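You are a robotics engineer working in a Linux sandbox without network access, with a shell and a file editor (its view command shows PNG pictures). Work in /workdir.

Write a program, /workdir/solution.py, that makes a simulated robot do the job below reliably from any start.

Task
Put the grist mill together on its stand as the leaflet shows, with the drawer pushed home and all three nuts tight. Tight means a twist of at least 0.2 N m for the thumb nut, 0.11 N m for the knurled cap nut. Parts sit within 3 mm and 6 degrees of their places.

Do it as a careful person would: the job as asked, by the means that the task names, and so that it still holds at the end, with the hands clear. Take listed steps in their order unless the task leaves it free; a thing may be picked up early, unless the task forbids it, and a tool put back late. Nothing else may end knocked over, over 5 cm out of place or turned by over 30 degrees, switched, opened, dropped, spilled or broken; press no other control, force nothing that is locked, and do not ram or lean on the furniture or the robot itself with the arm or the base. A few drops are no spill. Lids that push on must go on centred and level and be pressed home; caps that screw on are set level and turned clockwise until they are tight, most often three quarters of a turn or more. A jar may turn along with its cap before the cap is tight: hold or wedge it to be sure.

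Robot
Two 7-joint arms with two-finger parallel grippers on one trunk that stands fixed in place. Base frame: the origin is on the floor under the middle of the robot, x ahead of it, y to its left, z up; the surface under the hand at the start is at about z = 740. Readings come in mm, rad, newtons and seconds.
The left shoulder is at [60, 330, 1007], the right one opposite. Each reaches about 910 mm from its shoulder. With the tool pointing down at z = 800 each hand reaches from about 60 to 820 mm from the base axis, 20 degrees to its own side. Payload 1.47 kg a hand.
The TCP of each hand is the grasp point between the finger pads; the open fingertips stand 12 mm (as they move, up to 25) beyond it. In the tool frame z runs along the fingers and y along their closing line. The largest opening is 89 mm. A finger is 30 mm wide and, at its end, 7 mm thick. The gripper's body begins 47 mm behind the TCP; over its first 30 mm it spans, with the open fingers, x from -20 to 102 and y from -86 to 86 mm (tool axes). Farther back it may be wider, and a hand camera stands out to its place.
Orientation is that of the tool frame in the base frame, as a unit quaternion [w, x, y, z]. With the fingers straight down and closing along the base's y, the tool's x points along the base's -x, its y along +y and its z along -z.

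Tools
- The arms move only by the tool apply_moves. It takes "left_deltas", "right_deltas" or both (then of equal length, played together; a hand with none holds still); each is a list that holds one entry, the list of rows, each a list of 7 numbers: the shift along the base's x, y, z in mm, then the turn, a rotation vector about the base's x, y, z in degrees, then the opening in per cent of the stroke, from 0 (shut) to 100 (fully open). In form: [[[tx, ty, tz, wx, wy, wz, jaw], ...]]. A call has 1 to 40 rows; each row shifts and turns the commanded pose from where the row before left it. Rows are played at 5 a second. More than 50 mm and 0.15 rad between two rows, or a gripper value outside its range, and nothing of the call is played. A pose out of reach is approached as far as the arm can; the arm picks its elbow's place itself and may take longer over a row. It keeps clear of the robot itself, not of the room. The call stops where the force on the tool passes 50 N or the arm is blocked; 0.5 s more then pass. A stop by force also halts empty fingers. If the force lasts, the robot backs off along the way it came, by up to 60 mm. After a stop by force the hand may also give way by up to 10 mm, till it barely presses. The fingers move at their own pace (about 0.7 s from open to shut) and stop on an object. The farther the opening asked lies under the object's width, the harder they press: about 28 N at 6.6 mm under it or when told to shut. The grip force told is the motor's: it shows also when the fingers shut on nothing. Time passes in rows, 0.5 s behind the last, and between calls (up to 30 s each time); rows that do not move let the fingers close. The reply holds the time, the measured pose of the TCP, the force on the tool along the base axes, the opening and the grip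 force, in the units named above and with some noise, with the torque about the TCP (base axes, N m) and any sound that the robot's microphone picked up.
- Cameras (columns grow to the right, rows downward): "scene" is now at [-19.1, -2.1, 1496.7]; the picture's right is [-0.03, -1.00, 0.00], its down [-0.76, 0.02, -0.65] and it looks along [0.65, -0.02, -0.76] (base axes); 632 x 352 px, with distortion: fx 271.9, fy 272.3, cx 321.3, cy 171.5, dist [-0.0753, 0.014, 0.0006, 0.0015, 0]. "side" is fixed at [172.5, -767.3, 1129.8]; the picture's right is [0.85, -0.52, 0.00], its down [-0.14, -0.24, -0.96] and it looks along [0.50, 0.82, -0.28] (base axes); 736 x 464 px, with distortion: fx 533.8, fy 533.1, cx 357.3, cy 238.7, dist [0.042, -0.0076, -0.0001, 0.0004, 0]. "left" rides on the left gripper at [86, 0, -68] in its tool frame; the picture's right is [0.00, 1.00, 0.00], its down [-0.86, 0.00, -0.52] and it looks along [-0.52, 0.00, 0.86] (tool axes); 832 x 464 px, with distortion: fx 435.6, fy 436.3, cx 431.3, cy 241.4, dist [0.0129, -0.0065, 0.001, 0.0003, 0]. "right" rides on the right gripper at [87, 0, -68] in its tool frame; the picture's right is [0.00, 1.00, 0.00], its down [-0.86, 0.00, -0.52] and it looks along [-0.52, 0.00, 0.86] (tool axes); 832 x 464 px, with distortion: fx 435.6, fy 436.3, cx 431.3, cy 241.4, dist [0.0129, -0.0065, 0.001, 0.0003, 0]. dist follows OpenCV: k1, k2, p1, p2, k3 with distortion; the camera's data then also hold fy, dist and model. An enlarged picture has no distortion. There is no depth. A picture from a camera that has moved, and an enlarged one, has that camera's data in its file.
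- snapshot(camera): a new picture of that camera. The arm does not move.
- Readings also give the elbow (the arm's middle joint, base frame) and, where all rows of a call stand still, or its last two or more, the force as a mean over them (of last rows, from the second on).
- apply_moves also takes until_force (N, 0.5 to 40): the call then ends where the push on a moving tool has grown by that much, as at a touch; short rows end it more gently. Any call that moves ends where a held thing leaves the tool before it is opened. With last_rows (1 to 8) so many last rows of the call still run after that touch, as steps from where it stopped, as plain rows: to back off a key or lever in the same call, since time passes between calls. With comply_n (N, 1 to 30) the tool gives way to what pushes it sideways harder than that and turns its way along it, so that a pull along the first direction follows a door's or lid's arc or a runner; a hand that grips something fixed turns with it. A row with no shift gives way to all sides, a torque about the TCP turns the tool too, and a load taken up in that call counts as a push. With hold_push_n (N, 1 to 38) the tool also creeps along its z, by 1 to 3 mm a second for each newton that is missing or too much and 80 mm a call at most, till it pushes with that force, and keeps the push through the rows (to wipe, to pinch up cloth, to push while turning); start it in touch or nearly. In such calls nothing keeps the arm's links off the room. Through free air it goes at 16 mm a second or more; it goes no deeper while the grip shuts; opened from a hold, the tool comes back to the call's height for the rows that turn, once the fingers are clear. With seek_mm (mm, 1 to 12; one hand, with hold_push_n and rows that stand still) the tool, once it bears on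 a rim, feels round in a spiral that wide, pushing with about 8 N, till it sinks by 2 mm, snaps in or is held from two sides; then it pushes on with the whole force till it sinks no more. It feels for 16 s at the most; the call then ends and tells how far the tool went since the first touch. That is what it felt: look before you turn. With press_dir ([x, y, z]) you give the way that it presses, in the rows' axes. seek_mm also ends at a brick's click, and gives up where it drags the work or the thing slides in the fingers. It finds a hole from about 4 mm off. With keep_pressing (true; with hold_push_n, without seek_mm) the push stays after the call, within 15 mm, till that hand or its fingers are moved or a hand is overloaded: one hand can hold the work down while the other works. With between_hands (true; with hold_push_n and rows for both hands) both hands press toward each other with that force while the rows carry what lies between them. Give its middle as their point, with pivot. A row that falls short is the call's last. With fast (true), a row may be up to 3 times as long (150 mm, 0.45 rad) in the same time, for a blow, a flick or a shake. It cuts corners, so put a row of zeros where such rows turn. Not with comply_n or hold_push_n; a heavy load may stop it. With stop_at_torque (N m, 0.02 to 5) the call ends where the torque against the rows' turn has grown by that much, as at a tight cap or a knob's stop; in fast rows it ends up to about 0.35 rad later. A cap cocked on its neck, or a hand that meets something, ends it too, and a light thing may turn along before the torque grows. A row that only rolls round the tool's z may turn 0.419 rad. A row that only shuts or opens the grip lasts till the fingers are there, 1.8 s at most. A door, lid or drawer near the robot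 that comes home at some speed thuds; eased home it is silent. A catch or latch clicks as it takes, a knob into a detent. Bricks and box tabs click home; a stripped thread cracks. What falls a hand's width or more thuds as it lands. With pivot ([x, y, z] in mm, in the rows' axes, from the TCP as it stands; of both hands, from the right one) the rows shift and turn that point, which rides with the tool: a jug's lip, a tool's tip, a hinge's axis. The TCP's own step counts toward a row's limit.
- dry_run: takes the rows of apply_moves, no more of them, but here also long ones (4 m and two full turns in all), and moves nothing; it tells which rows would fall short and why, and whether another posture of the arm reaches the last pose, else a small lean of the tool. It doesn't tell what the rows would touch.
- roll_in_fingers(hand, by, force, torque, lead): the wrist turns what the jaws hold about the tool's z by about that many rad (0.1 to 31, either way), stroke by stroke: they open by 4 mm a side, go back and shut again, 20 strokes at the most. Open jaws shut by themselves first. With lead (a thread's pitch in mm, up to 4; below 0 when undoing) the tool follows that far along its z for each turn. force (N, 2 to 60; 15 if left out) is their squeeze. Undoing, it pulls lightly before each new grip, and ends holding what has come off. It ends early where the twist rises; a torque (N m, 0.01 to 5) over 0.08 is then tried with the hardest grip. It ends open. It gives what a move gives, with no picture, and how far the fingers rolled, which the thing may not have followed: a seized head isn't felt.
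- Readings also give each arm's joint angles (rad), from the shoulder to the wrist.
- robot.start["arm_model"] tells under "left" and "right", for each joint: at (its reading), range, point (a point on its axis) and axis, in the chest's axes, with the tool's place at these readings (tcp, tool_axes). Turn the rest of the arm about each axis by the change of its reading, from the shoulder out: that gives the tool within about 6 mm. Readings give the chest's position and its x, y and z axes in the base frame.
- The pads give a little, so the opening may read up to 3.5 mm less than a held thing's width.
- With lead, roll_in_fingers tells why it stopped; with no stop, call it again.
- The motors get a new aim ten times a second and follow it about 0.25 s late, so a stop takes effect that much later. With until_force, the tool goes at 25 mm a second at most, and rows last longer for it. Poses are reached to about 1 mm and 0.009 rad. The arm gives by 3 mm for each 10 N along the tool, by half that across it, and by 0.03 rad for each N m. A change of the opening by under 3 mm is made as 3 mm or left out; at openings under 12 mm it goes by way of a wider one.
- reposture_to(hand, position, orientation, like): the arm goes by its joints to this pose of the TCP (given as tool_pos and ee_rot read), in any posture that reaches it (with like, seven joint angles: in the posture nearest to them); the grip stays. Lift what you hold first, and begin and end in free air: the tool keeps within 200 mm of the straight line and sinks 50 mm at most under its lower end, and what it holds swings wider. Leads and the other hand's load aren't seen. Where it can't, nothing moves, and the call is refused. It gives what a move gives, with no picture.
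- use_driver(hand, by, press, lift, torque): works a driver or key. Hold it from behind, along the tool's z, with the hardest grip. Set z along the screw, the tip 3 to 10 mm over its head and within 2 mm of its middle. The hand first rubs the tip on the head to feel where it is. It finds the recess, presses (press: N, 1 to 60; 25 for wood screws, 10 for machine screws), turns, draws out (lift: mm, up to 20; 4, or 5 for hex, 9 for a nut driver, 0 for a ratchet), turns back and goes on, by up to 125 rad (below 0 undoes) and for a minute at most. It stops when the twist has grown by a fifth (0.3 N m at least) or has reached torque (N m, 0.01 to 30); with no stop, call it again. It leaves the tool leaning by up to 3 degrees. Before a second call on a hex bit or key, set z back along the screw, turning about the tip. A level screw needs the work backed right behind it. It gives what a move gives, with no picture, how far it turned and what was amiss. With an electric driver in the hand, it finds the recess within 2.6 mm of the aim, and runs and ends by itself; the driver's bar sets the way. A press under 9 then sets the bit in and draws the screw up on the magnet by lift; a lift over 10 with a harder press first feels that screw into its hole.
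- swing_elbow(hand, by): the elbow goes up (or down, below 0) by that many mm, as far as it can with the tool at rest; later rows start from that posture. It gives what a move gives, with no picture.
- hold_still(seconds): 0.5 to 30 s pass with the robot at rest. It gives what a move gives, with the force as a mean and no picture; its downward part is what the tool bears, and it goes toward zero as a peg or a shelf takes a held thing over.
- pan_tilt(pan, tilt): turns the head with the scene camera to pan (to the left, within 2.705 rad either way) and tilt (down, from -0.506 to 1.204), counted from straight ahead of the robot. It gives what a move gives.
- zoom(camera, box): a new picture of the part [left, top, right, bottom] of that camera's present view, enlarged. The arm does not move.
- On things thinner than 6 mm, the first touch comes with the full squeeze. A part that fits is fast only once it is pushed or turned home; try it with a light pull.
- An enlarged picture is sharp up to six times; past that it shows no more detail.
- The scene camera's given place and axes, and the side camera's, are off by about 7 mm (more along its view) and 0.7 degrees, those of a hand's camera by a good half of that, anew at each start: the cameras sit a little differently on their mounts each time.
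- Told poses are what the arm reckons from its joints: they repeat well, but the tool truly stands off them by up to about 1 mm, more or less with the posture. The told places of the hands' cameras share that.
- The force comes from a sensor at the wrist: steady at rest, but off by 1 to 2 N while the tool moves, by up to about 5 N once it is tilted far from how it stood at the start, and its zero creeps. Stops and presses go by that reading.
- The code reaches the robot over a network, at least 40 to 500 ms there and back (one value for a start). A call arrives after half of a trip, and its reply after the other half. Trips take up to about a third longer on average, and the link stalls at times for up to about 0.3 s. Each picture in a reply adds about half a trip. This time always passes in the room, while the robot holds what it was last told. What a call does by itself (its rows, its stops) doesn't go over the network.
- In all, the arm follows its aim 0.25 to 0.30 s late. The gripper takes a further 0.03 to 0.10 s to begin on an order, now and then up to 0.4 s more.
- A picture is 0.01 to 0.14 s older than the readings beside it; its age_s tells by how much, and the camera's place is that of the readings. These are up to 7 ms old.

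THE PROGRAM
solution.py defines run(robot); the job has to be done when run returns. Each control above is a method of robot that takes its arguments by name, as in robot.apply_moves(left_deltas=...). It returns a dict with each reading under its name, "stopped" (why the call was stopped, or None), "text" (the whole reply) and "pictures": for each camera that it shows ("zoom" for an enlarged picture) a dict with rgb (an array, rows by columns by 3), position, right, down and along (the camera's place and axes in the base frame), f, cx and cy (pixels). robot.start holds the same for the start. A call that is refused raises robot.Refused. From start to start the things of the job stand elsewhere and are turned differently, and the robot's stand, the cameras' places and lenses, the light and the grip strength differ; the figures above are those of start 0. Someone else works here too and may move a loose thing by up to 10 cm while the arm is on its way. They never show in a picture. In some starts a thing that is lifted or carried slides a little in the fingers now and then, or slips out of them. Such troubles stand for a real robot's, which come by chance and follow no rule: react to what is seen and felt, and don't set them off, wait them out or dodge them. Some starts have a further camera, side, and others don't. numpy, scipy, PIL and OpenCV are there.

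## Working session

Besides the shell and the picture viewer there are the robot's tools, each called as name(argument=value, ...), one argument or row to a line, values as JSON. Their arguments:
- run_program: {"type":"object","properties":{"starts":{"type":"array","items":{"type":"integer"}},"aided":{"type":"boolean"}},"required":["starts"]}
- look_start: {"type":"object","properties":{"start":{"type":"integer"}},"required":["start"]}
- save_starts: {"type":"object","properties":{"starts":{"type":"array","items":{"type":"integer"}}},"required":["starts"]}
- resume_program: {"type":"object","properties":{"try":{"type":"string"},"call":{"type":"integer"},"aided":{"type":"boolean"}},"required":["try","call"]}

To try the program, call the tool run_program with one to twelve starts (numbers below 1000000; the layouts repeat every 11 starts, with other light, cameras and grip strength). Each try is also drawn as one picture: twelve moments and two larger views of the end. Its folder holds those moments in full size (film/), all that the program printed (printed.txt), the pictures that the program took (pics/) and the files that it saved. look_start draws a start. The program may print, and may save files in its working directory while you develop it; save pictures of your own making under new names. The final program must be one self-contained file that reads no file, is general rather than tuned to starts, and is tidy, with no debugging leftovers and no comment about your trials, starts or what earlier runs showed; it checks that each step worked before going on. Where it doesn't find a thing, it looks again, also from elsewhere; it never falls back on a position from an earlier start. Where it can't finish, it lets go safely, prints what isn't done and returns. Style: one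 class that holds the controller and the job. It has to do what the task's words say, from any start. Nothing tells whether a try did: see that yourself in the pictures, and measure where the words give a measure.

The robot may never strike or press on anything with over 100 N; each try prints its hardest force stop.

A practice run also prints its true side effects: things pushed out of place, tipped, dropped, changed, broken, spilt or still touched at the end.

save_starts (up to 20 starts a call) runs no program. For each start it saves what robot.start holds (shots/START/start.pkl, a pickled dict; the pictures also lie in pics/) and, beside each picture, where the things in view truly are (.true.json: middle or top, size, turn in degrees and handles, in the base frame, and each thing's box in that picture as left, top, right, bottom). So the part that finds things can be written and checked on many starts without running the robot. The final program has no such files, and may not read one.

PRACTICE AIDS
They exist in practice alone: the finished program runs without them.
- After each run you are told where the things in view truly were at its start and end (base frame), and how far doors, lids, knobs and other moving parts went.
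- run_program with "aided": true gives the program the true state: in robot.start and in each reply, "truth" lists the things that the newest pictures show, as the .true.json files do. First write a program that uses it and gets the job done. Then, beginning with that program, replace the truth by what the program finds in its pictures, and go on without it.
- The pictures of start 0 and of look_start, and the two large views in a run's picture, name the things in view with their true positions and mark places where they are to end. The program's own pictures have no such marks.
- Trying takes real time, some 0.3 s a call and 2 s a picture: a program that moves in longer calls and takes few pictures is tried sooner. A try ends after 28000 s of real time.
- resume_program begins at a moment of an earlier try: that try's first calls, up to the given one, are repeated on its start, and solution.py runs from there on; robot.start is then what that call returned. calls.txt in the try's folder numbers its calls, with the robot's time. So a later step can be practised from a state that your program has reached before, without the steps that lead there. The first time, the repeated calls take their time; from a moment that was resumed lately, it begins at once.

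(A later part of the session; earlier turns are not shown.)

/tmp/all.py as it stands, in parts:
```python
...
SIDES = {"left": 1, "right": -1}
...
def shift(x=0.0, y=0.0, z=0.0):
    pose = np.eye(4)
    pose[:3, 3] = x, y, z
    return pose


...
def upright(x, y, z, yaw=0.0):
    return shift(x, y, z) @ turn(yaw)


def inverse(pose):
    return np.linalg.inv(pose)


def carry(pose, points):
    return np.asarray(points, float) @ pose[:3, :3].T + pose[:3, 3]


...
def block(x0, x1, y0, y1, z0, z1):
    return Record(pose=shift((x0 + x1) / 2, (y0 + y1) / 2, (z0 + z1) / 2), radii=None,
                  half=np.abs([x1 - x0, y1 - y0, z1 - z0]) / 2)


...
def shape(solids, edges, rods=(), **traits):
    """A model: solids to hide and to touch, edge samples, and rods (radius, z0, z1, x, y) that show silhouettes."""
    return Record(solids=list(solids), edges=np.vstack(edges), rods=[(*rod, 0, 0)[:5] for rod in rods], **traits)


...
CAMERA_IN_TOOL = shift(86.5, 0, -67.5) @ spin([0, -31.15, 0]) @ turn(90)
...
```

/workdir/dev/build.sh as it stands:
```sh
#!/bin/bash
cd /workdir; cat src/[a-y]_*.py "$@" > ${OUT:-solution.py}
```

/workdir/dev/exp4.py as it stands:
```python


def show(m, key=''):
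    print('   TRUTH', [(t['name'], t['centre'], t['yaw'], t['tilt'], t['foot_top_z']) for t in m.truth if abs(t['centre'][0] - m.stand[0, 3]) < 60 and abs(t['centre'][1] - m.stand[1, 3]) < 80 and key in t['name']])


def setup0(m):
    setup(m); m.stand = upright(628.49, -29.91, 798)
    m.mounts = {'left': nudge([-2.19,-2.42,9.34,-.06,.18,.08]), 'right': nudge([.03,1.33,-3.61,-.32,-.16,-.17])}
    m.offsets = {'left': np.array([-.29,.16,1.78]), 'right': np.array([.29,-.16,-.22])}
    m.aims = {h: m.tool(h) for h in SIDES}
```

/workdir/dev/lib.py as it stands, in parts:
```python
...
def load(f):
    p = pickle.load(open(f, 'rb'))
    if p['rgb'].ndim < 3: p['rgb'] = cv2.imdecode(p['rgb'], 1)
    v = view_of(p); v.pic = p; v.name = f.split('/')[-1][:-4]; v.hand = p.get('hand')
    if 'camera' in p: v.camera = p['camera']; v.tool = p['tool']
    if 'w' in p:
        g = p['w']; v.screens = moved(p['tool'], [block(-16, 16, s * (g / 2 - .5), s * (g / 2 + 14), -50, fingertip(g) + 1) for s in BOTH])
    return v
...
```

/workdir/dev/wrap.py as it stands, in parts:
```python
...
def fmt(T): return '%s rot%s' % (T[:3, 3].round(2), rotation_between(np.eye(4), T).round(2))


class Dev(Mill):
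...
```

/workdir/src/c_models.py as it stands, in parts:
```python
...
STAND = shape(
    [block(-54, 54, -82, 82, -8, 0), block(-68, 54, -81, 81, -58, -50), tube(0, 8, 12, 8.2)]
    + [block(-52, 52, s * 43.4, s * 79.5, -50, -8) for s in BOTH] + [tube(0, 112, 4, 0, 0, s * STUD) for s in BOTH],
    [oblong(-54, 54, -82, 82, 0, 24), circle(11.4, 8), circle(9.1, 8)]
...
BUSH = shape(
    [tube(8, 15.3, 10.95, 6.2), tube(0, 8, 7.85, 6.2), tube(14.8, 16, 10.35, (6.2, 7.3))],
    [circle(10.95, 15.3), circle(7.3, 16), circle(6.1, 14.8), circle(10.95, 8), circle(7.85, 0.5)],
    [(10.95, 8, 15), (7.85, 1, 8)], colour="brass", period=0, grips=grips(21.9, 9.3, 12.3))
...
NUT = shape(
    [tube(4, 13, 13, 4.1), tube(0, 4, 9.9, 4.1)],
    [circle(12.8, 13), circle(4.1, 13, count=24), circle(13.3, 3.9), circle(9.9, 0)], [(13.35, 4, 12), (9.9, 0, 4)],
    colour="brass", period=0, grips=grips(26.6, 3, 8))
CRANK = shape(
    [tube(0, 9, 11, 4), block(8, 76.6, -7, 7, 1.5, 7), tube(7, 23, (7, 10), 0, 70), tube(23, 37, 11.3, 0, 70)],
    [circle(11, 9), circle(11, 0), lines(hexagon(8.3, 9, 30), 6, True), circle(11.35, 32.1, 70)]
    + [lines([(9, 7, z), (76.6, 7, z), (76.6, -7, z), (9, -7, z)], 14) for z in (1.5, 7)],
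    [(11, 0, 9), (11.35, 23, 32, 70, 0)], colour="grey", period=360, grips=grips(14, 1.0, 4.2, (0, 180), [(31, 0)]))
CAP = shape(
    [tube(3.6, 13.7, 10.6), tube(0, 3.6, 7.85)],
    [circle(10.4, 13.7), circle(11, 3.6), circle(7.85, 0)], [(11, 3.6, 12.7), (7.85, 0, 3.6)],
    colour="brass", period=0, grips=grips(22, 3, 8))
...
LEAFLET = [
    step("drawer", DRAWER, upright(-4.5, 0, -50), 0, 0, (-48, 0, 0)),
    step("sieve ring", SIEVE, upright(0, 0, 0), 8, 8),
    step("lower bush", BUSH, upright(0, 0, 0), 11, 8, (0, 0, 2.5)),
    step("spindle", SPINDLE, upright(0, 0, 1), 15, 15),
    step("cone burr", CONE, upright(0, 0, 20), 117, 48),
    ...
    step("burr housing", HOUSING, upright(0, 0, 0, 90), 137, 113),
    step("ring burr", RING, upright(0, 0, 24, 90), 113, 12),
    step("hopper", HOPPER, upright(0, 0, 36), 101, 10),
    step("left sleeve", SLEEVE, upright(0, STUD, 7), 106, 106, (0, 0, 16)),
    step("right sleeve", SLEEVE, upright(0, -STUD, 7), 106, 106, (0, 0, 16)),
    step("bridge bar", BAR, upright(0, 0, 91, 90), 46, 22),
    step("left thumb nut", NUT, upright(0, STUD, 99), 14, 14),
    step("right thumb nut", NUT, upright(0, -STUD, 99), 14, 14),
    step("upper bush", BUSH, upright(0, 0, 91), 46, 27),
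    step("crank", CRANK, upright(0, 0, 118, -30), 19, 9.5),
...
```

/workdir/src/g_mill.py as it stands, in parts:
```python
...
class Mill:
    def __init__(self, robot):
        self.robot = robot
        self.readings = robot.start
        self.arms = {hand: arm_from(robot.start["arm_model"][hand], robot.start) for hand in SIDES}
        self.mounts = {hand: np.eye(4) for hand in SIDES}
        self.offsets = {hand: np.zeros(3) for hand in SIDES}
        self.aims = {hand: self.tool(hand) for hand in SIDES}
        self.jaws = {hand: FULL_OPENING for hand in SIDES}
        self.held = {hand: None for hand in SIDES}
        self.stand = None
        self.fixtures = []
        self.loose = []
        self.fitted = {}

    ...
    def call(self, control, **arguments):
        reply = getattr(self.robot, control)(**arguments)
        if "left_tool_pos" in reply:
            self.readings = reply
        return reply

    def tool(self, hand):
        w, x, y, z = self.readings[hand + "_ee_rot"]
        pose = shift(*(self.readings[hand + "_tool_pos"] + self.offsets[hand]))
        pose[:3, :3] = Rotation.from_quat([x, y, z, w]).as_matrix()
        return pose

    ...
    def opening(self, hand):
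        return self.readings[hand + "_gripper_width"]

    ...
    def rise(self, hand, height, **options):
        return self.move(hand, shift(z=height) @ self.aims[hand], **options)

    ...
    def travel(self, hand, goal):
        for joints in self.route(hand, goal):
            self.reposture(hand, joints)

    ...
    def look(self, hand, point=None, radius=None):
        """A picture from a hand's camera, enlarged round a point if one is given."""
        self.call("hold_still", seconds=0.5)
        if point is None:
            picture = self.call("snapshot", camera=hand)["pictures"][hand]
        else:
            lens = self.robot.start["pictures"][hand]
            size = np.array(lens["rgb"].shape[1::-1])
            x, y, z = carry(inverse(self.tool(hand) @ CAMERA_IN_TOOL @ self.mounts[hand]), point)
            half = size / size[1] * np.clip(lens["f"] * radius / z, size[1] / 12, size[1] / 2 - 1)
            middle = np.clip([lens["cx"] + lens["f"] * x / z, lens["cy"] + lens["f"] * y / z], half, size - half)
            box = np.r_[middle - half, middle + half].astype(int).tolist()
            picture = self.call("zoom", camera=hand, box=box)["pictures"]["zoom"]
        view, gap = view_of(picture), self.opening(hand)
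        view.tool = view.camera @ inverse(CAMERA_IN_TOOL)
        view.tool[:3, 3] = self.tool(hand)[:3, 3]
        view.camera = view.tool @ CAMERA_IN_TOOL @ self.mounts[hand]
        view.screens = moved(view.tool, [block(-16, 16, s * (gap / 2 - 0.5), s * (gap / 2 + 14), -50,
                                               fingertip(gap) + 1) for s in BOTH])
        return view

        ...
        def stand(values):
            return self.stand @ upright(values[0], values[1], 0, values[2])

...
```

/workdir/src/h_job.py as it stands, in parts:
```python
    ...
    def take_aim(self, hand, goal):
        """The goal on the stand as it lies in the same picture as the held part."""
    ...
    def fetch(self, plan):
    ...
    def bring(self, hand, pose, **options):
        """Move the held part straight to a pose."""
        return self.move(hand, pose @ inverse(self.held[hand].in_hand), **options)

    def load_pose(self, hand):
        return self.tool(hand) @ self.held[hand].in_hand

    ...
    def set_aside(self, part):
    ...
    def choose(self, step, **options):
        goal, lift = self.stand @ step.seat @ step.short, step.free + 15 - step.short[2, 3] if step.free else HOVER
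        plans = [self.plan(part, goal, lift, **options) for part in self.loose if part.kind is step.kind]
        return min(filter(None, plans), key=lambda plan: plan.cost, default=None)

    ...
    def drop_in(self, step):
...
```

```bash
cd /workdir; grep -vE "repos|look|apply" runs/012_start0/printed.txt | cut -c1-220; grep -E "pushed|until_force': (10|20|30)" runs/012_start0/printed.txt | cut -c1-200
```

```text
   seen 0.81 [0.71 0.99 0.  ] rot[-0.   -0.    0.14]
   gripped 0.78 [-0.2  -0.26 -0.  ] rot[0.   0.   0.25] in hand [ 0.27 -0.23 -0.25]
   seen 0.81 [-0.35 -1.03 -0.  ] rot[0. 0. 0.]
   gripped 0.85 [-0.34 -0.15  0.  ] rot[ 0. -0. -0.] in hand [ 0.01 -0.24 -0.02]
   seen 0.70 [ 0.1  -0.54  0.  ] rot[-0.  0.  0.]
   gripped 0.63 [ 0.25 -0.32  0.  ] rot[ 0.  -0.  -0.6] in hand [-0.55 -0.65  0.5 ]
   seen 0.70 [ 0.48 -1.69  0.  ] rot[0.   0.   0.15]
   gripped 0.52 [-0.39 -0.19 -0.  ] rot[-0.   -0.    0.56] in hand [-0.19 -0.31 -0.17]
   load still 0.66 [ 0.09 -0.13  0.16  0.15 -0.54  0.48] slid 0.69 [ 0.03 -0.09  0.46 -0.06 -0.72  0.57]
   stand 0.00 0 0
   AT [-48.06   0.7    1.3 ] rot[0.18 0.16 0.12]
   pushed to [-1.12 -0.83  0.76] rot[0.   0.46 0.34]
   pushed to [-1.32 -0.53  0.76] rot[-0.34  0.8   0.  ]
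   pushed to [-1.32 -0.53  0.76] rot[-0.34  0.8   0.  ]
   TRUTH [('grits drawer', [615.0, -31.0, 766.0], -90.0, 0, [746.0, 786.0])]
PLAN sieve ring left lean 0 cost 5.7
   seen 0.79 [-0.43 -0.72  0.  ] rot[ 0. -0. -0.]
   gripped 0.69 [-0.03 -0.22  0.  ] rot[ 0. -0. -0.] in hand [-0.02 -0.15  0.25]
   load still 0.71 [ 0.09 -0.08 -0.07  0.02 -0.34  0.  ] slid 0.74 [ 0.64 -0.07 -0.56 -0.07 -0.2  -0.  ]
   stand 0.88 [-0.06 -0.1  -0.    0.    0.    0.04] 147
   AT [ 0.04 -0.58  0.07] rot[-0.12  0.07  0.23]
   after 0.66 [ 0.19 -0.38  0.  ] rot[ 0. -0.  0.]
   TRUTH [('sieve ring', [628.0, -31.0, 803.0], 175.0, 0, [798.0, 809.0])]
PLAN lower bush right lean 0 cost 0.4
   seen 0.85 [-0.21  0.77  0.  ] rot[-0. -0. -0.]
   gripped 0.82 [ 0.25  0.66 -0.  ] rot[0. 0. 0.] in hand [ 0.05  0.12 -0.07]
   load still 0.82 [-0.02  0.09 -0.03 -0.04 -0.11 -0.  ] slid 0.82 [-0.23  0.08  0.14 -0.03 -0.66 -0.  ]
   stand 0.83 [-0.28  0.04  0.   -0.   -0.   -0.02] 174
   AT [-0.15 -0.21  0.23] rot[-0.23 -0.14 -0.08]
   after 0.75 [ 0.06 -0.19  0.  ] rot[ 0. -0. -0.]
   TRUTH [('brass bush', [628.0, -30.0, 806.0], -131.0, 0, [798.0, 814.0])]
PLAN spindle right lean 0 cost 0.0
   seen 0.74 [-0.74  0.34 -0.  ] rot[-0.   -0.    1.88]
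   gripped 0.90 [ 0.23 -0.25  0.  ] rot[-0.    0.   -2.59] in hand [ 0.27 -0.01 -0.16]
   load still 0.73 [-0.04 -0.03 -0.06  0.04 -0.06 -0.02] slid 0.67 [-2.21 -0.    1.54  0.09  3.18 -0.04]
   stand 0.87 [ 0.04 -0.02 -0.   -0.   -0.   -0.01] 142
   AT [ 0.68 -0.11 -0.44] rot[-0.14  0.06 -0.06]
   after 0.73 [ 0.26 -0.07 -0.  ] rot[-0.   -0.    0.61]
   TRUTH [('mill spindle', [628.0, -30.0, 867.0], -89.0, 0, [799.0, 935.0])]
PLAN cone burr left lean -48 cost 4.4
   seen 0.65 [-0.89  0.34  0.  ] rot[0.   0.   0.04]
   gripped 0.72 [ 0.61 -0.65 -0.  ] rot[-0.   0.   0.4] in hand [-0.88 -0.29  0.13]
   load still 0.65 [-0.02  0.14 -0.11  0.03  0.08  0.08] slid 0.69 [ 1.07  0.09 -1.58 -0.   -1.67 -0.  ]
   stand 0.73 [-0.43 -0.24  0.    0.    0.   -0.05] 56
   AT [-0.55 -0.21 -1.04] rot[-0.07  0.09  0.25]
   after 0.46 [-0.82  0.7   0.  ] rot[ 0.    0.   -0.57]
   TRUTH [('cone burr', [629.0, -30.0, 829.0], -150.0, 0, [818.0, 840.0])]
PLAN feed worm left lean -48 cost 4.4
   seen 0.71 [-0.16  0.63  0.  ] rot[-0.    0.   -0.17]
   gripped 0.55 [-0.18 -0.21  0.  ] rot[-0.   0.   0.1] in hand [-0.11 -0.24  0.34]
   load still 0.65 [ 0.05  0.03 -0.04  0.06  0.01  0.11] slid 0.74 [1.38 0.08 0.   0.01 4.62 0.05]
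   stand 0.67 [-0.09 -0.8  -0.   -0.    0.   -0.1 ] 90
   AT [-0.6  -0.26 -0.03] rot[0.12 0.05 0.02]
   after 0.85 [-0.36  0.35  0.  ] rot[-0.    0.   -2.66]
   TRUTH [('feed worm', [629.0, -31.0, 852.0], 150.0, 0, [840.0, 864.0])]
PLAN burr housing left lean -42 cost 16.5
   seen 0.81 [ 0.01 -0.47  0.  ] rot[0.  0.  0.1]
   gripped 0.52 [ 0.51 -0.3   0.  ] rot[ 0.   -0.    0.33] in hand [-0.37 -0.53  0.42]
   load still 0.63 [ 0.2   0.13  0.01  0.19 -0.14  0.62] slid 0.73 [ 1.09  0.22 -1.25 -0.19 -0.4  -0.15]
   stand 0.75 [ 0.03 -0.93 -0.   -0.   -0.   -0.12] 52
   AT [ 0.63  0.43 37.83] rot[-0.07  0.09 -0.25]
     TEXT ['the left tool went since the first touch: [-1.6, -0.2, -0.2]']
   AT [ 0.71  1.2  -0.65] rot[-0.31 -0.36  1.77]
   after 0.62 [-1.19  0.14  0.  ] rot[-0.   -0.    0.43]
   TRUTH [('burr housing', [628.0, -31.0, 816.0], 90.0, 0, [798.0, 834.0])]
PLAN ring burr left lean -55 cost 5.4
   seen 0.92 [-1.36 -0.45 -0.  ] rot[-0.   -0.    0.33]
   gripped 0.82 [ 0.06 -0.13 -0.  ] rot[0.   0.   0.12] in hand [-0.35 -0.25 -0.01]
   load still 0.87 [ 0.01  0.06  0.   -0.22 -0.2   0.41] slid 0.88 [ 0.06  0.07  0.07 -0.24 -0.93  0.4 ]
   stand 0.00 0 5
   AT [ 0.01 -0.53 -0.86] rot[-0.02 -0.17 -0.24]
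   after 0.92 [-1.07 -0.31 -0.  ] rot[-0.   -0.   -0.36]
   TRUTH [('cone burr', [629.0, -30.0, 829.0], -150.0, 0, [818.0, 840.0]), ('burr housing', [628.0, -31.0, 816.0], 90.0, 0, [798.0, 834.0]), ('ring burr', [629.0, -30.0, 832.0], 90.0, 0, [821.0, 843.0])]
PLAN hopper left lean -37 cost 4.6
   seen 0.93 [-0.72  0.27  0.  ] rot[-0. -0. -0.]
   gripped 0.87 [ 0.71 -0.2   0.  ] rot[-0. -0. -0.] in hand [-0.23 -0.28 -0.7 ]
   load still 0.47 [-0.03  0.53  0.04 -0.2  -0.09 -0.45] slid 0.74 [-0.98  0.14  2.58 -0.56 -1.16 -1.18]
   stand 0.88 [-0.19 -0.27  0.   -0.   -0.   -0.01] 44
   AT [-0.13 -0.09 -2.36] rot[ 0.01 -0.08  0.25]
   after 0.93 [ 0.28 -0.04  0.  ] rot[-0. -0. -0.]
   TRUTH [('enamel hopper', [628.0, -30.0, 857.0], 57.0, 0, [834.0, 881.0])]
PLAN left sleeve right lean -10 cost 1.2
   seen 0.91 [-0.07  0.15  0.  ] rot[-0. -0. -0.]
   gripped 0.85 [-0.27 -0.01 -0.  ] rot[-0. -0. -0.] in hand [0.82 0.   0.1 ]
   load still 0.73 [ 0.01  0.29  0.04 -0.04 -0.06 -0.02] slid 0.77 [-4.56  0.12  3.95  0.04  1.71  0.02]
   stand 0.87 [-0.16 -0.11  0.   -0.   -0.   -0.  ] 100
   AT [ 0.12  0.33 15.86] rot[-0.1  -0.06 -0.11]
   after 0.89 [0.59 0.25 0.  ] rot[ 0.  0. -0.]
   TRUTH [('spacer sleeve', [628.0, 36.0, 848.0], 98.0, 0, [806.0, 890.0])]
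PLAN right sleeve right lean 0 cost 0.4
   seen 0.89 [-0.08 -0.19 -0.  ] rot[-0. -0.  0.]
   gripped 0.69 [ 0.22  0.25 -0.  ] rot[-0.  0.  0.] in hand [-0.36  0.02 -0.02]
   load still 0.78 [ 0.03  0.19  0.01  0.16  0.06 -0.  ] slid 0.78 [ 0.28  0.21 -0.22  0.16 -0.03 -0.  ]
   stand 0.77 [ 0.08 -0.18  0.   -0.   -0.   -0.02] 124
   AT [ 0.83 -0.33 16.29] rot[-0.07 -0.25 -0.19]
   after 0.87 [ 0.54 -0.32  0.  ] rot[-0.  0. -0.]
   TRUTH [('spacer sleeve', [628.0, -96.0, 848.0], -73.0, 0, [806.0, 890.0]), ('spacer sleeve', [628.0, 36.0, 848.0], 98.0, 0, [806.0, 890.0])]
PLAN bridge bar right lean 0 cost 0.4
   seen 0.88 [ 0.83 -0.07  0.  ] rot[-0.    0.   -0.04]
   gripped 0.88 [-0.54 -0.08  0.  ] rot[-0.    0.    0.01] in hand [ 0.58  0.27 -0.35]
   load still 0.89 [ 0.08 -0.17 -0.06  0.02  0.06  0.03] slid 0.89 [ 0.11 -0.17 -0.19  0.01  0.15  0.03]
   stand 0.76 [ 0.42 -0.   -0.    0.   -0.   -0.02] 22
   AT [ 0.15 -0.38  8.86] rot[0.06 0.01 0.01]
     TEXT ['the right tool went since the first touch: [-0.5, -0.9, -8.1]']
   AT [-0.74  0.32  0.96] rot[-0.18 -0.23 -0.16]
   after 0.79 [0.5  0.26 0.  ] rot[-0.  -0.  -0.2]
   TRUTH [('bridge bar', [628.0, -30.0, 894.0], 90.0, 0, [890.0, 898.0])]
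[(array([ 771.5, -145.5,  740. ]), 0.0), (array([ 879.5, -283.5,  740. ]), 0.0), (array([ 493.7, -225.5,  740. ]), 0.0), (array([ 559.99, -180.08,  740.  ]), 14.999999999999998), (array([353.26,  65.48, 740.  ]), 78.8)]
#74 t159 apply l[68.  0.  0.  0.  0.  0.] {'until_force': 10} -> [543.1 -30.7 786. ] w0.0 F[-1.2, -0.2, 0.4] M[-0.01, 0.02, 0.0] j7 -2.49 stopped in row 14 (left hand): TOUCH
   pushed to [-1.12 -0.83  0.76] rot[0.   0.46 0.34]
#75 t161 apply l[8.9 0.  0.  0.  0.  0. ] {'until_force': 20} -> [543.3 -30.4 786. ] w0.0 F[-16.6, 4.2, 5.3] M[0.0, 0.08, 0.07] j7 -2.48 
   pushed to [-1.32 -0.53  0.76] rot[-0.34  0.8   0.  ]
#76 t162 apply l[0. 0. 0. 0. 0. 0.] {'until_force': 30} -> [543.3 -30.4 786. ] w0.0 F[-16.3, 4.1, 5.2] M[0.01, 0.1, 0.07] j7 -2.48 
   pushed to [-1.32 -0.53  0.76] rot[-0.34  0.8   0.  ]
```

View /workdir/runs/012_start0/film.png

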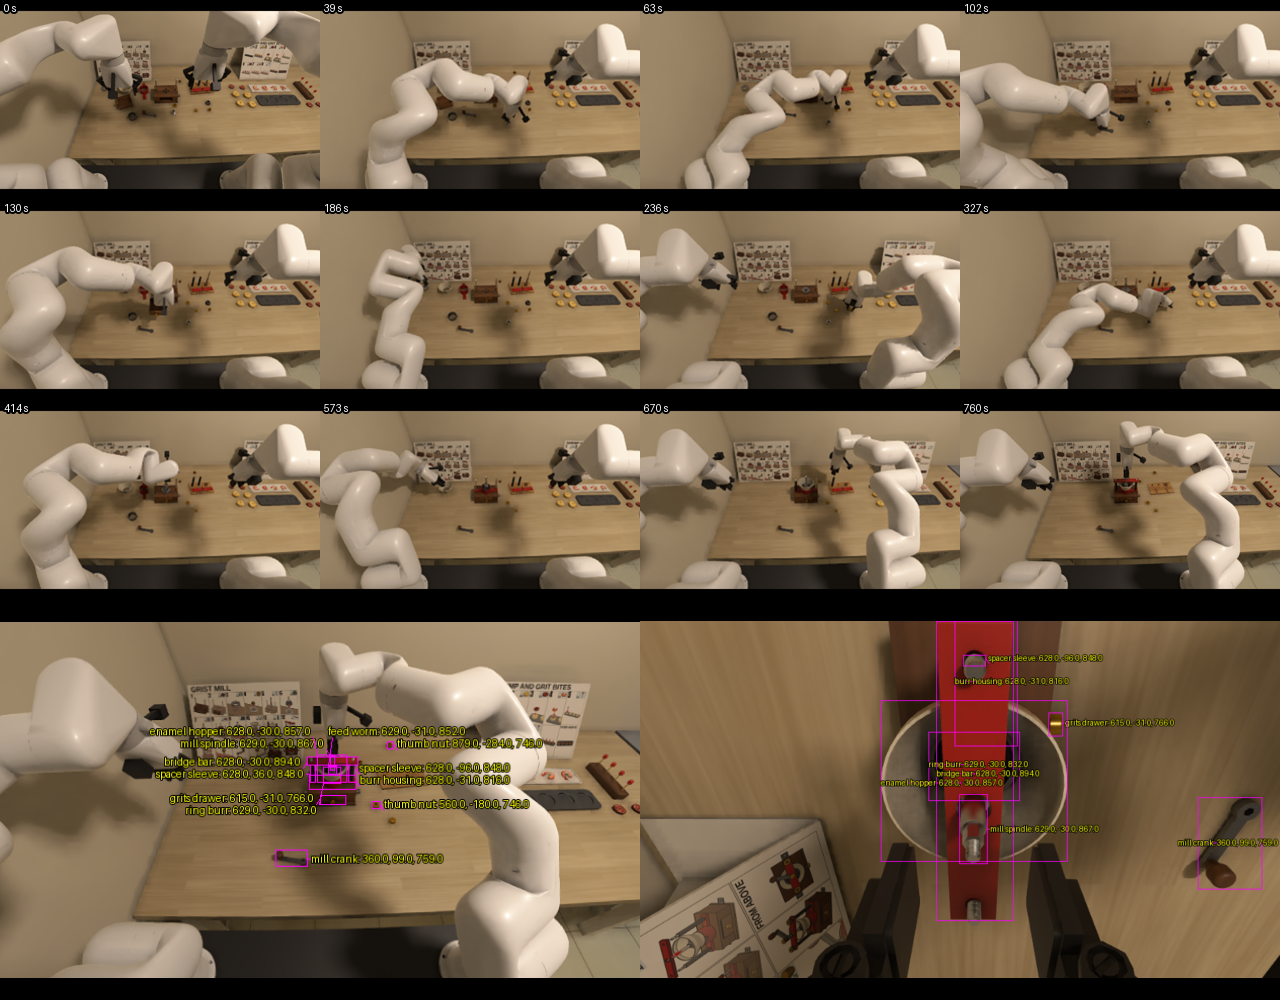

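```bash
cd /workdir; python3 - <<'E'
p='/workdir/src/c_models.py'; s=open(p).read()
s=s.replace('upright(-4.5, 0, -50)','upright(-4, 0, -52)')
s=s.replace('upright(0, 0, 24, 90)','upright(0, 0, 23, 90)').replace('STUD, 7), 106, 106','STUD, 8), 105, 105').replace('upright(0, 0, 91, 90), 46, 22','upright(0, 0, 92, 90), 45, 21')
s=s.replace('STUD, 99), 14, 14','STUD, 100), 13, 13').replace('upright(0, 0, 91), 46, 27','upright(0, 0, 92), 45, 26')
s=s.replace("block(-68, 54, -81, 81, -58, -50)","block(-68, 54, -81, 81, -58, -52)").replace("s * 79.5, -50, -8)","s * 79.5, -52, -8)")
open(p,'w').write(s)
import pickle, base64
st=pickle.load(open('shots/0/start.pkl','rb'))
E
cat >> dev/wrap.py <<'E'

    def checkpoint(self, name):
        self.call('hold_still', seconds=0.5)
        kinds = [v for v in globals().values() if isinstance(v, Record) and hasattr(v, 'edges')]
        pack = lambda p: {**vars(p), 'kind': next(i for i, k in enumerate(kinds) if k is p.kind)}
        state = dict(vars(self)); state.pop('robot'); state.pop('last_picture', None); state.pop('readings'); state.pop('truth', None)
        state['loose'] = [pack(p) for p in self.loose]; state['fitted'] = {n: pack(p) for n, p in self.fitted.items()}
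        state['held'] = {h: p and pack(p) for h, p in self.held.items()}
        pickle.dump(state, open('state_%04d_%s.pk' % (self.n, name.replace(' ', '_')), 'wb'))


def restore(robot, cls=Dev):
    import base64
    m = cls.__new__(cls); m.__dict__.update(pickle.loads(base64.b64decode(STATE))); m.robot = robot; m.readings = robot.start
    kinds = [v for v in globals().values() if isinstance(v, Record) and hasattr(v, 'edges')]
    unpack = lambda d: Record(**{**d, 'kind': kinds[d['kind']]})
    m.loose = [unpack(d) for d in m.loose]; m.fitted = {n: unpack(d) for n, d in m.fitted.items()}
    m.held = {h: d and unpack(d) for h, d in m.held.items()}
    return m
E
python3 - <<'E'
p='/workdir/src/g_mill.py'; s=open(p).read()
s=s.replace('''        self.mounts = {hand: np.eye(4) for hand in SIDES}
''','''        self.lenses = {hand: Record(size=np.array(picture["rgb"].shape[1::-1]), f=picture["f"],
                                    centre=np.array([picture["cx"], picture["cy"]]))
                       for hand, picture in robot.start["pictures"].items() if hand in SIDES}
        self.mounts = {hand: np.eye(4) for hand in SIDES}
''')
a=s.index('            lens = self.robot.start["pictures"][hand]'); b=s.index('            box = np.r_')
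s=s[:a]+'''            lens = self.lenses[hand]
            *across, depth = carry(inverse(self.tool(hand) @ CAMERA_IN_TOOL @ self.mounts[hand]), point)
            half = lens.size * np.clip(lens.f * radius / depth / lens.size[1], 1 / 12, 0.498)
            middle = np.clip(lens.centre + lens.f * np.array(across) / depth, half, lens.size - half)
'''+s[b:]
open(p,'w').write(s)
E
cat > dev/state.sh <<'E'
#!/bin/bash
python3 -c "
import base64,sys
print('\n\nSTATE =', repr(base64.b64encode(open('$1','rb').read())))" > /workdir/dev/state.py
E
chmod +x dev/state.sh
cat > /tmp/a.py <<'E'
exec(open('/workdir/dev/lib.py').read())
for f in ('wrap','exp1','exp4'): exec(open('/workdir/dev/%s.py'%f).read())
st=pickle.load(open('shots/0/start.pkl','rb'))
class R:
    start=st
    def hold_still(self,seconds): return {}
m=Dev(R()); setup0(m); m.n=345
m.loose=[Record(kind=k,pose=upright(x,y,740,a)) for k,x,y,a in ((BUSH,771.5,-145.5,0),(NUT,879.5,-283.5,0),(CAP,493.7,-225.5,0),(NUT,560,-180,0),(CRANK,353.3,65.5,78.8))]
m.fitted={s.name:Record(kind=s.kind,pose=m.stand@s.seat) for s in LEAFLET[:12]}
m.jaws={'left':18,'right':42}
os.chdir('/tmp'); m.checkpoint('bar')
E
python3 /tmp/a.py; dev/state.sh /tmp/state_0346_bar.pk
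cat > dev/exp6.py <<'E'


def screw(m, st):
    m.tag = st.name
    plan = m.choose(st, leans=(0,))
    hand = plan.hand
    m.fetch(plan)
    m.travel(hand, plan.put)
    seat = m.take_aim(hand, plan.goal)
    def height():
        print("   AT", fmt(inverse(seat) @ m.load_pose(hand)), 'grip', m.readings[hand + '_grip_force'])
    m.bring(hand, shift(z=st.free + 8) @ seat)
    m.bring(hand, seat, stride=3, until_force=4); height(); m.look(hand); show(m, 'nut')
    m.checkpoint('touch')
    for k in range(3):
        r = m.call('roll_in_fingers', hand=hand, by=12, force=15, torque=0.3, lead=1.25); height()
        print(r['text'][-400:]); m.look(hand); show(m, 'nut')


def run(robot):
    m = restore(robot); m.aims = {h: m.tool(h) for h in SIDES}
    screw(m, LEAFLET[12])
E
dev/build.sh dev/wrap.py dev/state.py dev/exp4.py dev/exp6.py; python3 -c "import solution"; tail -3 runs/012_start0/calls.txt
```

```text
342 757.2 s apply_moves
343 758.7 s hold_still
344 759.2 s zoom
```

resume_program(
  try="012_start0",
  call=346,
  aided=true,
)

```text
refused: call: 1 to 344 in that try
```

```bash
cd /workdir; grep -A1 REFUSED runs/012_start0/printed.txt | cut -c1-300; sed -i '/except self.robot.Refused as e:/{n;d}' dev/wrap.py; sed -i 's/m.n=345/m.n=342/' /tmp/a.py; python3 /tmp/a.py; dev/state.sh /tmp/state_0343_bar.pk; dev/build.sh dev/wrap.py dev/state.py dev/exp4.py dev/exp6.py; python3 -c "import solution"
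```

```text
REFUSED reposture_to it found no way there; nothing moved
#189 t389 repos l  -> [536.2 -64.2 900.7] w26.9 F[0.0, 0.5, -0.3] M[-0.08, 0.02, 0.0] j7 -0.52 
--
REFUSED reposture_to it found no way there; nothing moved
#214 t452 repos l  -> [607.3  89.9 900.9] w67.5 F[-0.1, 0.2, -3.5] M[-0.05, 0.0, 0.01] j7 -0.31 
--
REFUSED reposture_to it found no way there; nothing moved
#243 t535 repos l  -> [525.5 195.7 880.8] w57.0 F[0.1, 0.4, -1.5] M[-0.08, 0.0, 0.0] j7 -0.42 
```

resume_program(
  try="012_start0",
  call=343,
  aided=true,
)

```text
start 0: the program ran to its end; ended at 940 s after 30 calls; force stops 0; side effects: none; picture: runs/013_start0/film.png
truly, at the start (base frame, mm): grits drawer middle [565.0, 263.0, 760.0], turned -160.0 degrees; sieve ring middle [719.0, 437.0, 745.0], turned 85.0 degrees; brass bush middle [494.0, -316.0, 748.0], turned -40.0 degrees; brass bush middle [771.0, -146.0, 748.0], turned 152.0 degrees; mill spindle middle [731.0, -345.0, 816.0], turned -84.0 degrees; cone burr middle [553.0, -319.0, 751.0], turned 148.0 degrees; feed worm middle [481.0, -74.0, 752.0], turned 128.0 degrees; burr housing middle [681.0, 130.0, 758.0], turned 6.0 degrees; ring burr middle [455.0, 190.0, 751.0], turned 8.0 degrees; enamel hopper middle [693.0, 264.0, 763.0], turned 86.0 degrees; spacer sleeve middle [720.0, -236.0, 790.0], turned -84.0 degrees; spacer sleeve middle [725.0, -286.0, 790.0], turned -84.0 degrees; bridge bar middle [671.0, -301.0, 760.0], turned -84.0 degrees; mill crank middle [469.0, 83.0, 759.0], turned 79.0 degrees; thumb nut middle [537.0, -88.0, 746.0], turned -12.0 degrees; thumb nut middle [879.0, -284.0, 746.0], turned 175.0 degrees
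truly, at the end (base frame, mm): grits drawer middle [615.0, -31.0, 766.0], turned -90.0 degrees; sieve ring middle [628.0, -30.0, 803.0], turned 174.0 degrees; brass bush middle [628.0, -30.0, 806.0], turned -131.0 degrees; brass bush middle [771.0, -146.0, 748.0], turned 152.0 degrees; mill spindle middle [629.0, -30.0, 867.0], turned -90.0 degrees; cone burr middle [629.0, -30.0, 829.0], turned -150.0 degrees; feed worm middle [629.0, -31.0, 852.0], turned 150.0 degrees; burr housing middle [628.0, -30.0, 816.0], turned 90.0 degrees; ring burr middle [629.0, -30.0, 832.0], turned 90.0 degrees; enamel hopper middle [629.0, -29.0, 857.0], turned 58.0 degrees; spacer sleeve middle [628.0, -96.0, 848.0], turned -73.0 degrees; spacer sleeve middle [628.0, 36.0, 848.0], turned 98.0 degrees; bridge bar middle [628.0, -31.0, 894.0], turned 90.0 degrees; mill crank middle [360.0, 99.0, 759.0], turned 79.0 degrees; thumb nut middle [628.0, 36.0, 905.0], turned 112.0 degrees; thumb nut middle [879.0, -284.0, 746.0], turned 175.0 degrees
0.11, 0.05, 0.03] j7 2.41 stopped in row 6 (right hand): TOUCH
   AT [0.19 0.13 7.71] rot[-0.21  0.21 -0.01] grip 28.2
#363 look right left thumb nut
   TRUTH [('thumb nut', [628.0, 36.0, 912.0], 18.0, 0, [905.0, 918.0])]
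#365 t833 roll_ r {'by': 12, 'force': 15, 'torque': 0.3, 'lead': 1.25} -> [628.1  36.4 932.2] w40.6 F[0.0, -0.7, 0.3] M[0.11, 0.01, 0.01] j7 1.82 
     TEXT ['fingers rolled: 12.008', 'strokes: 5']
   AT [0.35 0.04 5.91] rot[-0.93  0.1  32.28] grip 0.1
-0.7, 0.3]
right_mean force: [0.0, -0.78, 0.3]
right_moment: [0.11, 0.01, 0.01]
right_gripper_width: 40.6
right_grip_force: 0.1
right_joint angles: [0.621, 0.794, -0.084, 0.991, 0.056, 1.346, 1.822]
right_elbow: [262.0, -191.1, 1175.0]
chest position: [0.1, 0.2, 1007.0]
chest axes: [[1.0, 0.0, 0.0], [0.0, 1.0, 0.0], [0.0, 0.0, 1.0]]
head pan, tilt: [-0.024, 0.862]
fingers rolled: 12.008
strokes: 5
#367 look right left thumb nut
   TRUTH [('thumb nut', [628.0, 36.0, 910.0], 50.0, 0, [903.0, 916.0])]
#368 t885 roll_ r {'by': 12, 'force': 15, 'torque': 0.3, 'lead': 1.25} -> [628.4  35.8 929.8] w40.6 F[0.4, -1.0, 0.3] M[0.14, 0.07, 0.01] j7 1.27 
     TEXT ['fingers rolled: 12.008', 'strokes: 5']
   AT [-0.25 -0.61  3.51] rot[-1.02  0.67 64.95] grip 0.1
.0, 0.3]
right_mean force: [0.36, -0.98, 0.35]
right_moment: [0.14, 0.07, 0.01]
right_gripper_width: 40.6
right_grip_force: 0.1
right_joint angles: [0.593, 0.796, -0.033, 0.991, 0.014, 1.342, 1.271]
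right_elbow: [264.9, -194.1, 1174.0]
chest position: [0.1, 0.2, 1007.0]
chest axes: [[1.0, 0.0, 0.0], [0.0, 1.0, 0.0], [0.0, 0.0, 1.0]]
head pan, tilt: [-0.024, 0.862]
fingers rolled: 12.008
strokes: 5
#370 look right left thumb nut
   TRUTH [('thumb nut', [628.0, 36.0, 907.0], 82.0, 0, [901.0, 914.0])]
#371 t938 roll_ r {'by': 12, 'force': 15, 'torque': 0.3, 'lead': 1.25} -> [628.1  36.1 926.7] w40.6 F[0.1, -1.2, 0.2] M[0.17, 0.03, 0.02] j7 0.75 
     TEXT ['fingers rolled: 12.008', 'strokes: 6']
   AT [ 0.09 -0.65  0.42] rot[-1.51  1.44 96.59] grip 0.0
1.2, 0.2]
right_mean force: [0.18, -1.05, 0.26]
right_moment: [0.17, 0.03, 0.02]
right_gripper_width: 40.6
right_grip_force: 0.0
right_joint angles: [0.557, 0.782, 0.042, 1.028, -0.052, 1.312, 0.75]
right_elbow: [266.1, -199.1, 1178.2]
chest position: [0.1, 0.2, 1007.0]
chest axes: [[1.0, 0.0, 0.0], [0.0, 1.0, 0.0], [0.0, 0.0, 1.0]]
head pan, tilt: [-0.024, 0.862]
fingers rolled: 12.008
strokes: 6
#373 look right left thumb nut
   TRUTH [('thumb nut', [628.0, 36.0, 905.0], 112.0, 0, [898.0, 911.0])]
```

```bash
cd /workdir; ls runs/013_start0; tail -12 runs/013_start0/calls.txt; dev/state.sh runs/013_start0/state_0364_touch.pk
cat > dev/exp6.py <<'E'


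def tighten(m, hand, seat, lead, torque):
    for k in range(3):
        r = m.call('roll_in_fingers', hand=hand, by=31, force=15, torque=torque, lead=lead)
        print("   AT", fmt(inverse(seat) @ m.load_pose(hand)), {k: v for k, v in r.items() if not k.startswith(('left', 'right', 'chest', 'head', 'text', 'pict'))})
        m.aims[hand] = m.tool(hand); m.jaws[hand] = m.opening(hand)
        m.look(hand); show(m, 'nut')
        if r['fingers rolled'] < 30: break
    m.held[hand] = None; m.rise(hand, 40)


def screw(m, st):
    m.tag = st.name
    part = next(p for p in m.loose if p.kind is st.kind)
    plan = m.choose(st, leans=(0,))
    if not plan:
        m.set_aside(part); plan = m.choose(st, leans=(0,))
    hand = plan.hand
    m.fetch(plan)
    m.travel(hand, plan.put)
    seat = m.take_aim(hand, plan.goal)
    m.bring(hand, shift(z=st.free + 8) @ seat)
    m.bring(hand, seat, stride=3, until_force=4); print("   AT", fmt(inverse(seat) @ m.load_pose(hand))); m.look(hand); show(m, 'nut')
    m.fitted[st.name] = Record(kind=st.kind, pose=seat)
    return hand, seat


def run(robot):
    m = restore(robot); m.aims = {h: m.tool(h) for h in SIDES}; m.n = 372
    st = LEAFLET[12]; seat = m.stand @ st.seat
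    tighten(m, 'right', seat, 1.25, 0.3); m.fitted[st.name] = Record(kind=st.kind, pose=seat)
    m.checkpoint('nut1')
    tighten(m, *screw(m, LEAFLET[13]), 1.25, 0.3)
    m.checkpoint('nut2')
    for st in LEAFLET[14:16]:
        m.tag = st.name; m.drop_in(st); show(m, st.name.split()[-1]); m.checkpoint(st.name)
    screw(m, LEAFLET[16]); m.checkpoint('cap_touch')
E
dev/build.sh dev/wrap.py dev/state.py dev/exp4.py dev/exp6.py; python3 -c "import solution"
```

```text
0348_left_thumb_nut.pkl
0353_left_thumb_nut.pkl
0359_left_thumb_nut.pkl
0363_left_thumb_nut.pkl
0367_left_thumb_nut.pkl
0370_left_thumb_nut.pkl
0373_left_thumb_nut.pkl
calls.txt
film
film.png
pics
printed.txt
solution.py
state_0364_touch.pk
362 781.7 s hold_still
363 782.2 s snapshot
364 783.9 s hold_still
365 833.1 s roll_in_fingers
366 834.7 s hold_still
367 835.2 s snapshot
368 885.1 s roll_in_fingers
369 886.6 s hold_still
370 887.2 s snapshot
371 937.5 s roll_in_fingers
372 939.0 s hold_still
373 939.5 s snapshot
```

resume_program(
  try="013_start0",
  call=372,
  aided=true,
)

```text
start 0: the program ran to its end; ended at 1225 s after 111 calls; force stops 0; side effects: mill cap is still touched; picture: runs/014_start0/film.png
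truly, at the start (base frame, mm): grits drawer middle [565.0, 263.0, 760.0], turned -160.0 degrees; sieve ring middle [719.0, 437.0, 745.0], turned 85.0 degrees; brass bush middle [494.0, -316.0, 748.0], turned -40.0 degrees; brass bush middle [771.0, -146.0, 748.0], turned 152.0 degrees; mill spindle middle [731.0, -345.0, 816.0], turned -84.0 degrees; cone burr middle [553.0, -319.0, 751.0], turned 148.0 degrees; feed worm middle [481.0, -74.0, 752.0], turned 128.0 degrees; burr housing middle [681.0, 130.0, 758.0], turned 6.0 degrees; ring burr middle [455.0, 190.0, 751.0], turned 8.0 degrees; enamel hopper middle [693.0, 264.0, 763.0], turned 86.0 degrees; spacer sleeve middle [720.0, -236.0, 790.0], turned -84.0 degrees; spacer sleeve middle [725.0, -286.0, 790.0], turned -84.0 degrees; bridge bar middle [671.0, -301.0, 760.0], turned -84.0 degrees; mill crank middle [469.0, 83.0, 759.0], turned 79.0 degrees; thumb nut middle [537.0, -88.0, 746.0], turned -12.0 degrees; thumb nut middle [879.0, -284.0, 746.0], turned 175.0 degrees
truly, at the end (base frame, mm): grits drawer middle [615.0, -31.0, 766.0], turned -90.0 degrees; sieve ring middle [628.0, -30.0, 803.0], turned 174.0 degrees; brass bush middle [628.0, -30.0, 898.0], turned 44.0 degrees; mill spindle middle [629.0, -30.0, 867.0], turned -78.0 degrees; cone burr middle [629.0, -30.0, 829.0], turned -138.0 degrees; feed worm middle [629.0, -30.0, 852.0], turned 162.0 degrees; burr housing middle [628.0, -30.0, 816.0], turned 90.0 degrees; ring burr middle [628.0, -30.0, 832.0], turned 90.0 degrees; enamel hopper middle [628.0, -30.0, 857.0], turned 58.0 degrees; spacer sleeve middle [628.0, -96.0, 848.0], turned -72.0 degrees; spacer sleeve middle [628.0, 36.0, 848.0], turned 98.0 degrees; bridge bar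 middle [628.0, -31.0, 894.0], turned 90.0 degrees; mill crank middle [663.0, -41.0, 932.0], turned -18.0 degrees; thumb nut middle [628.0, 36.0, 904.0], turned 3.0 degrees; thumb nut middle [628.0, -96.0, 909.0], turned -141.0 degrees; knurled cap nut middle [629.0, -30.0, 939.0], turned -72.0 degrees
rce': 8} -> [656.5 -45.7 951.4] w20.5 F[0.3, -1.1, 0.5] M[0.15, 0.06, 0.01] j7 0.97 
#459 t1180 apply r[0. 0. 0. 0. 0. 0.]  -> [656.1 -45.4 951.5] w28.5 F[0.3, -0.9, 0.3] M[0.13, 0.06, 0.01] j7 0.97 
#460 t1182 apply r[ 0.  0. 18.  0.  0.  0.] {'until_force': 8} -> [656.  -45.6 969.2] w28.5 F[0.3, -1.0, 0.3] M[0.14, 0.05, 0.01] j7 0.97 
#462 look right crank
   after 0.63 [1.14 0.13 0.  ] rot[-0.    0.   -0.11]
   TRUTH [('mill crank', [661.0, -49.0, 932.0], -30.0, 5, [909.0, 955.0])]
#464 t1189 repos r  -> [ 399.9 -330.6 1089.9] w28.5 F[0.2, -1.6, 0.5] M[0.21, 0.06, 0.09] j7 0.00 
#465 t1190 apply l[0. 0. 0. 0. 0. 0.]  -> [ 400.   329.9 1089.9] w35.8 F[0.4, 0.3, 0.4] M[-0.05, 0.1, 0.04] j7 0.00 
#466 t1194 repos l  -> [ 493.4 -225.9  828.4] w35.8 F[0.4, 0.1, 0.4] M[-0.04, 0.08, 0.02] j7 -2.21 
#468 look left cap nut
   seen 0.75 [-0.41 -0.8  -0.  ] rot[ 0. -0.  0.]
#469 t1198 apply l[ -0.4  -0.8 -10.    0.    0.   -0. ]  -> [ 493.1 -226.2  818.2] w35.8 F[0.6, -0.2, 0.3] M[0.02, 0.11, 0.03] j7 -2.21 
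#470 t1201 apply l[  0.   0. -50.   0.   0.   0.] {'until_force': 6} -> [ 492.9 -226.7  768.6] w35.8 F[0.5, -0.2, 0.5] M[0.01, 0.09, 0.03] j7 -2.21 
#471 t1202 apply l[0. 0. 0. 0. 0. 0.]  -> [ 492.9 -226.6  768.7] w22.1 F[0.1, 0.0, 0.6] M[-0.02, 0.03, 0.02] j7 -2.21 
#473 look left cap nut
   gripped 0.82 [-0.45 -0.62 -0.  ] rot[-0.  0.  0.] in hand [ 0.08 -0.29  0.34]
#474 t1208 apply l[ 0.  0. 60.  0.  0.  0.] {'until_force': 12} -> [ 493.3 -226.   827.9] w22.1 F[0.4, -0.2, 0.1] M[0.01, 0.09, 0.03] j7 -2.21 
#475 t1211 repos l  -> [ 543.    23.2 1018.6] w22.1 F[0.1, 0.1, 0.2] M[-0.03, 0.04, 0.03] j7 -2.57 
#476 t1214 repos l  -> [628.4 -30.9 977.6] w22.1 F[0.2, 0.0, 0.4] M[-0.03, 0.05, 0.03] j7 -2.56 
#478 look left cap nut
   load still 0.78 [-0.09 -0.01  0.03  0.1   0.21 -0.  ] slid 0.84 [-1.23  0.1   1.16  0.02  0.28 -0.  ]
   stand 0.82 [ 0.16 -0.39  0.   -0.    0.    0.11] 67
#479 t1218 apply l[ 0.1 -0.1 -6.6  0.1 -0.2  0.3]  -> [628.5 -30.  972.6] w22.1 F[0.3, -0.4, 0.4] M[0.04, 0.05, 0.03] j7 -2.56 
#480 t1221 apply l[  0.   0. -18.   0.   0.   0.] {'until_force': 4} -> [629.1 -30.3 959.6] w20.8 F[0.5, -0.2, 0.7] M[-0.02, 0.06, 0.03] j7 -2.56 stopped in row 6 (left hand): TOUCH
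   AT [ 0.49 -0.3   5.87] rot[ 0.    0.13 -0.08]
#482 look left cap nut
   TRUTH [('thumb nut', [628.0, 36.0, 904.0], 3.0, 0, [898.0, 911.0]), ('thumb nut', [628.0, -96.0, 909.0], -141.0, 0, [902.0, 915.0]), ('knurled cap nut', [629.0, -30.0, 939.0], -72.0, 0, [931.0, 946.0])]
```

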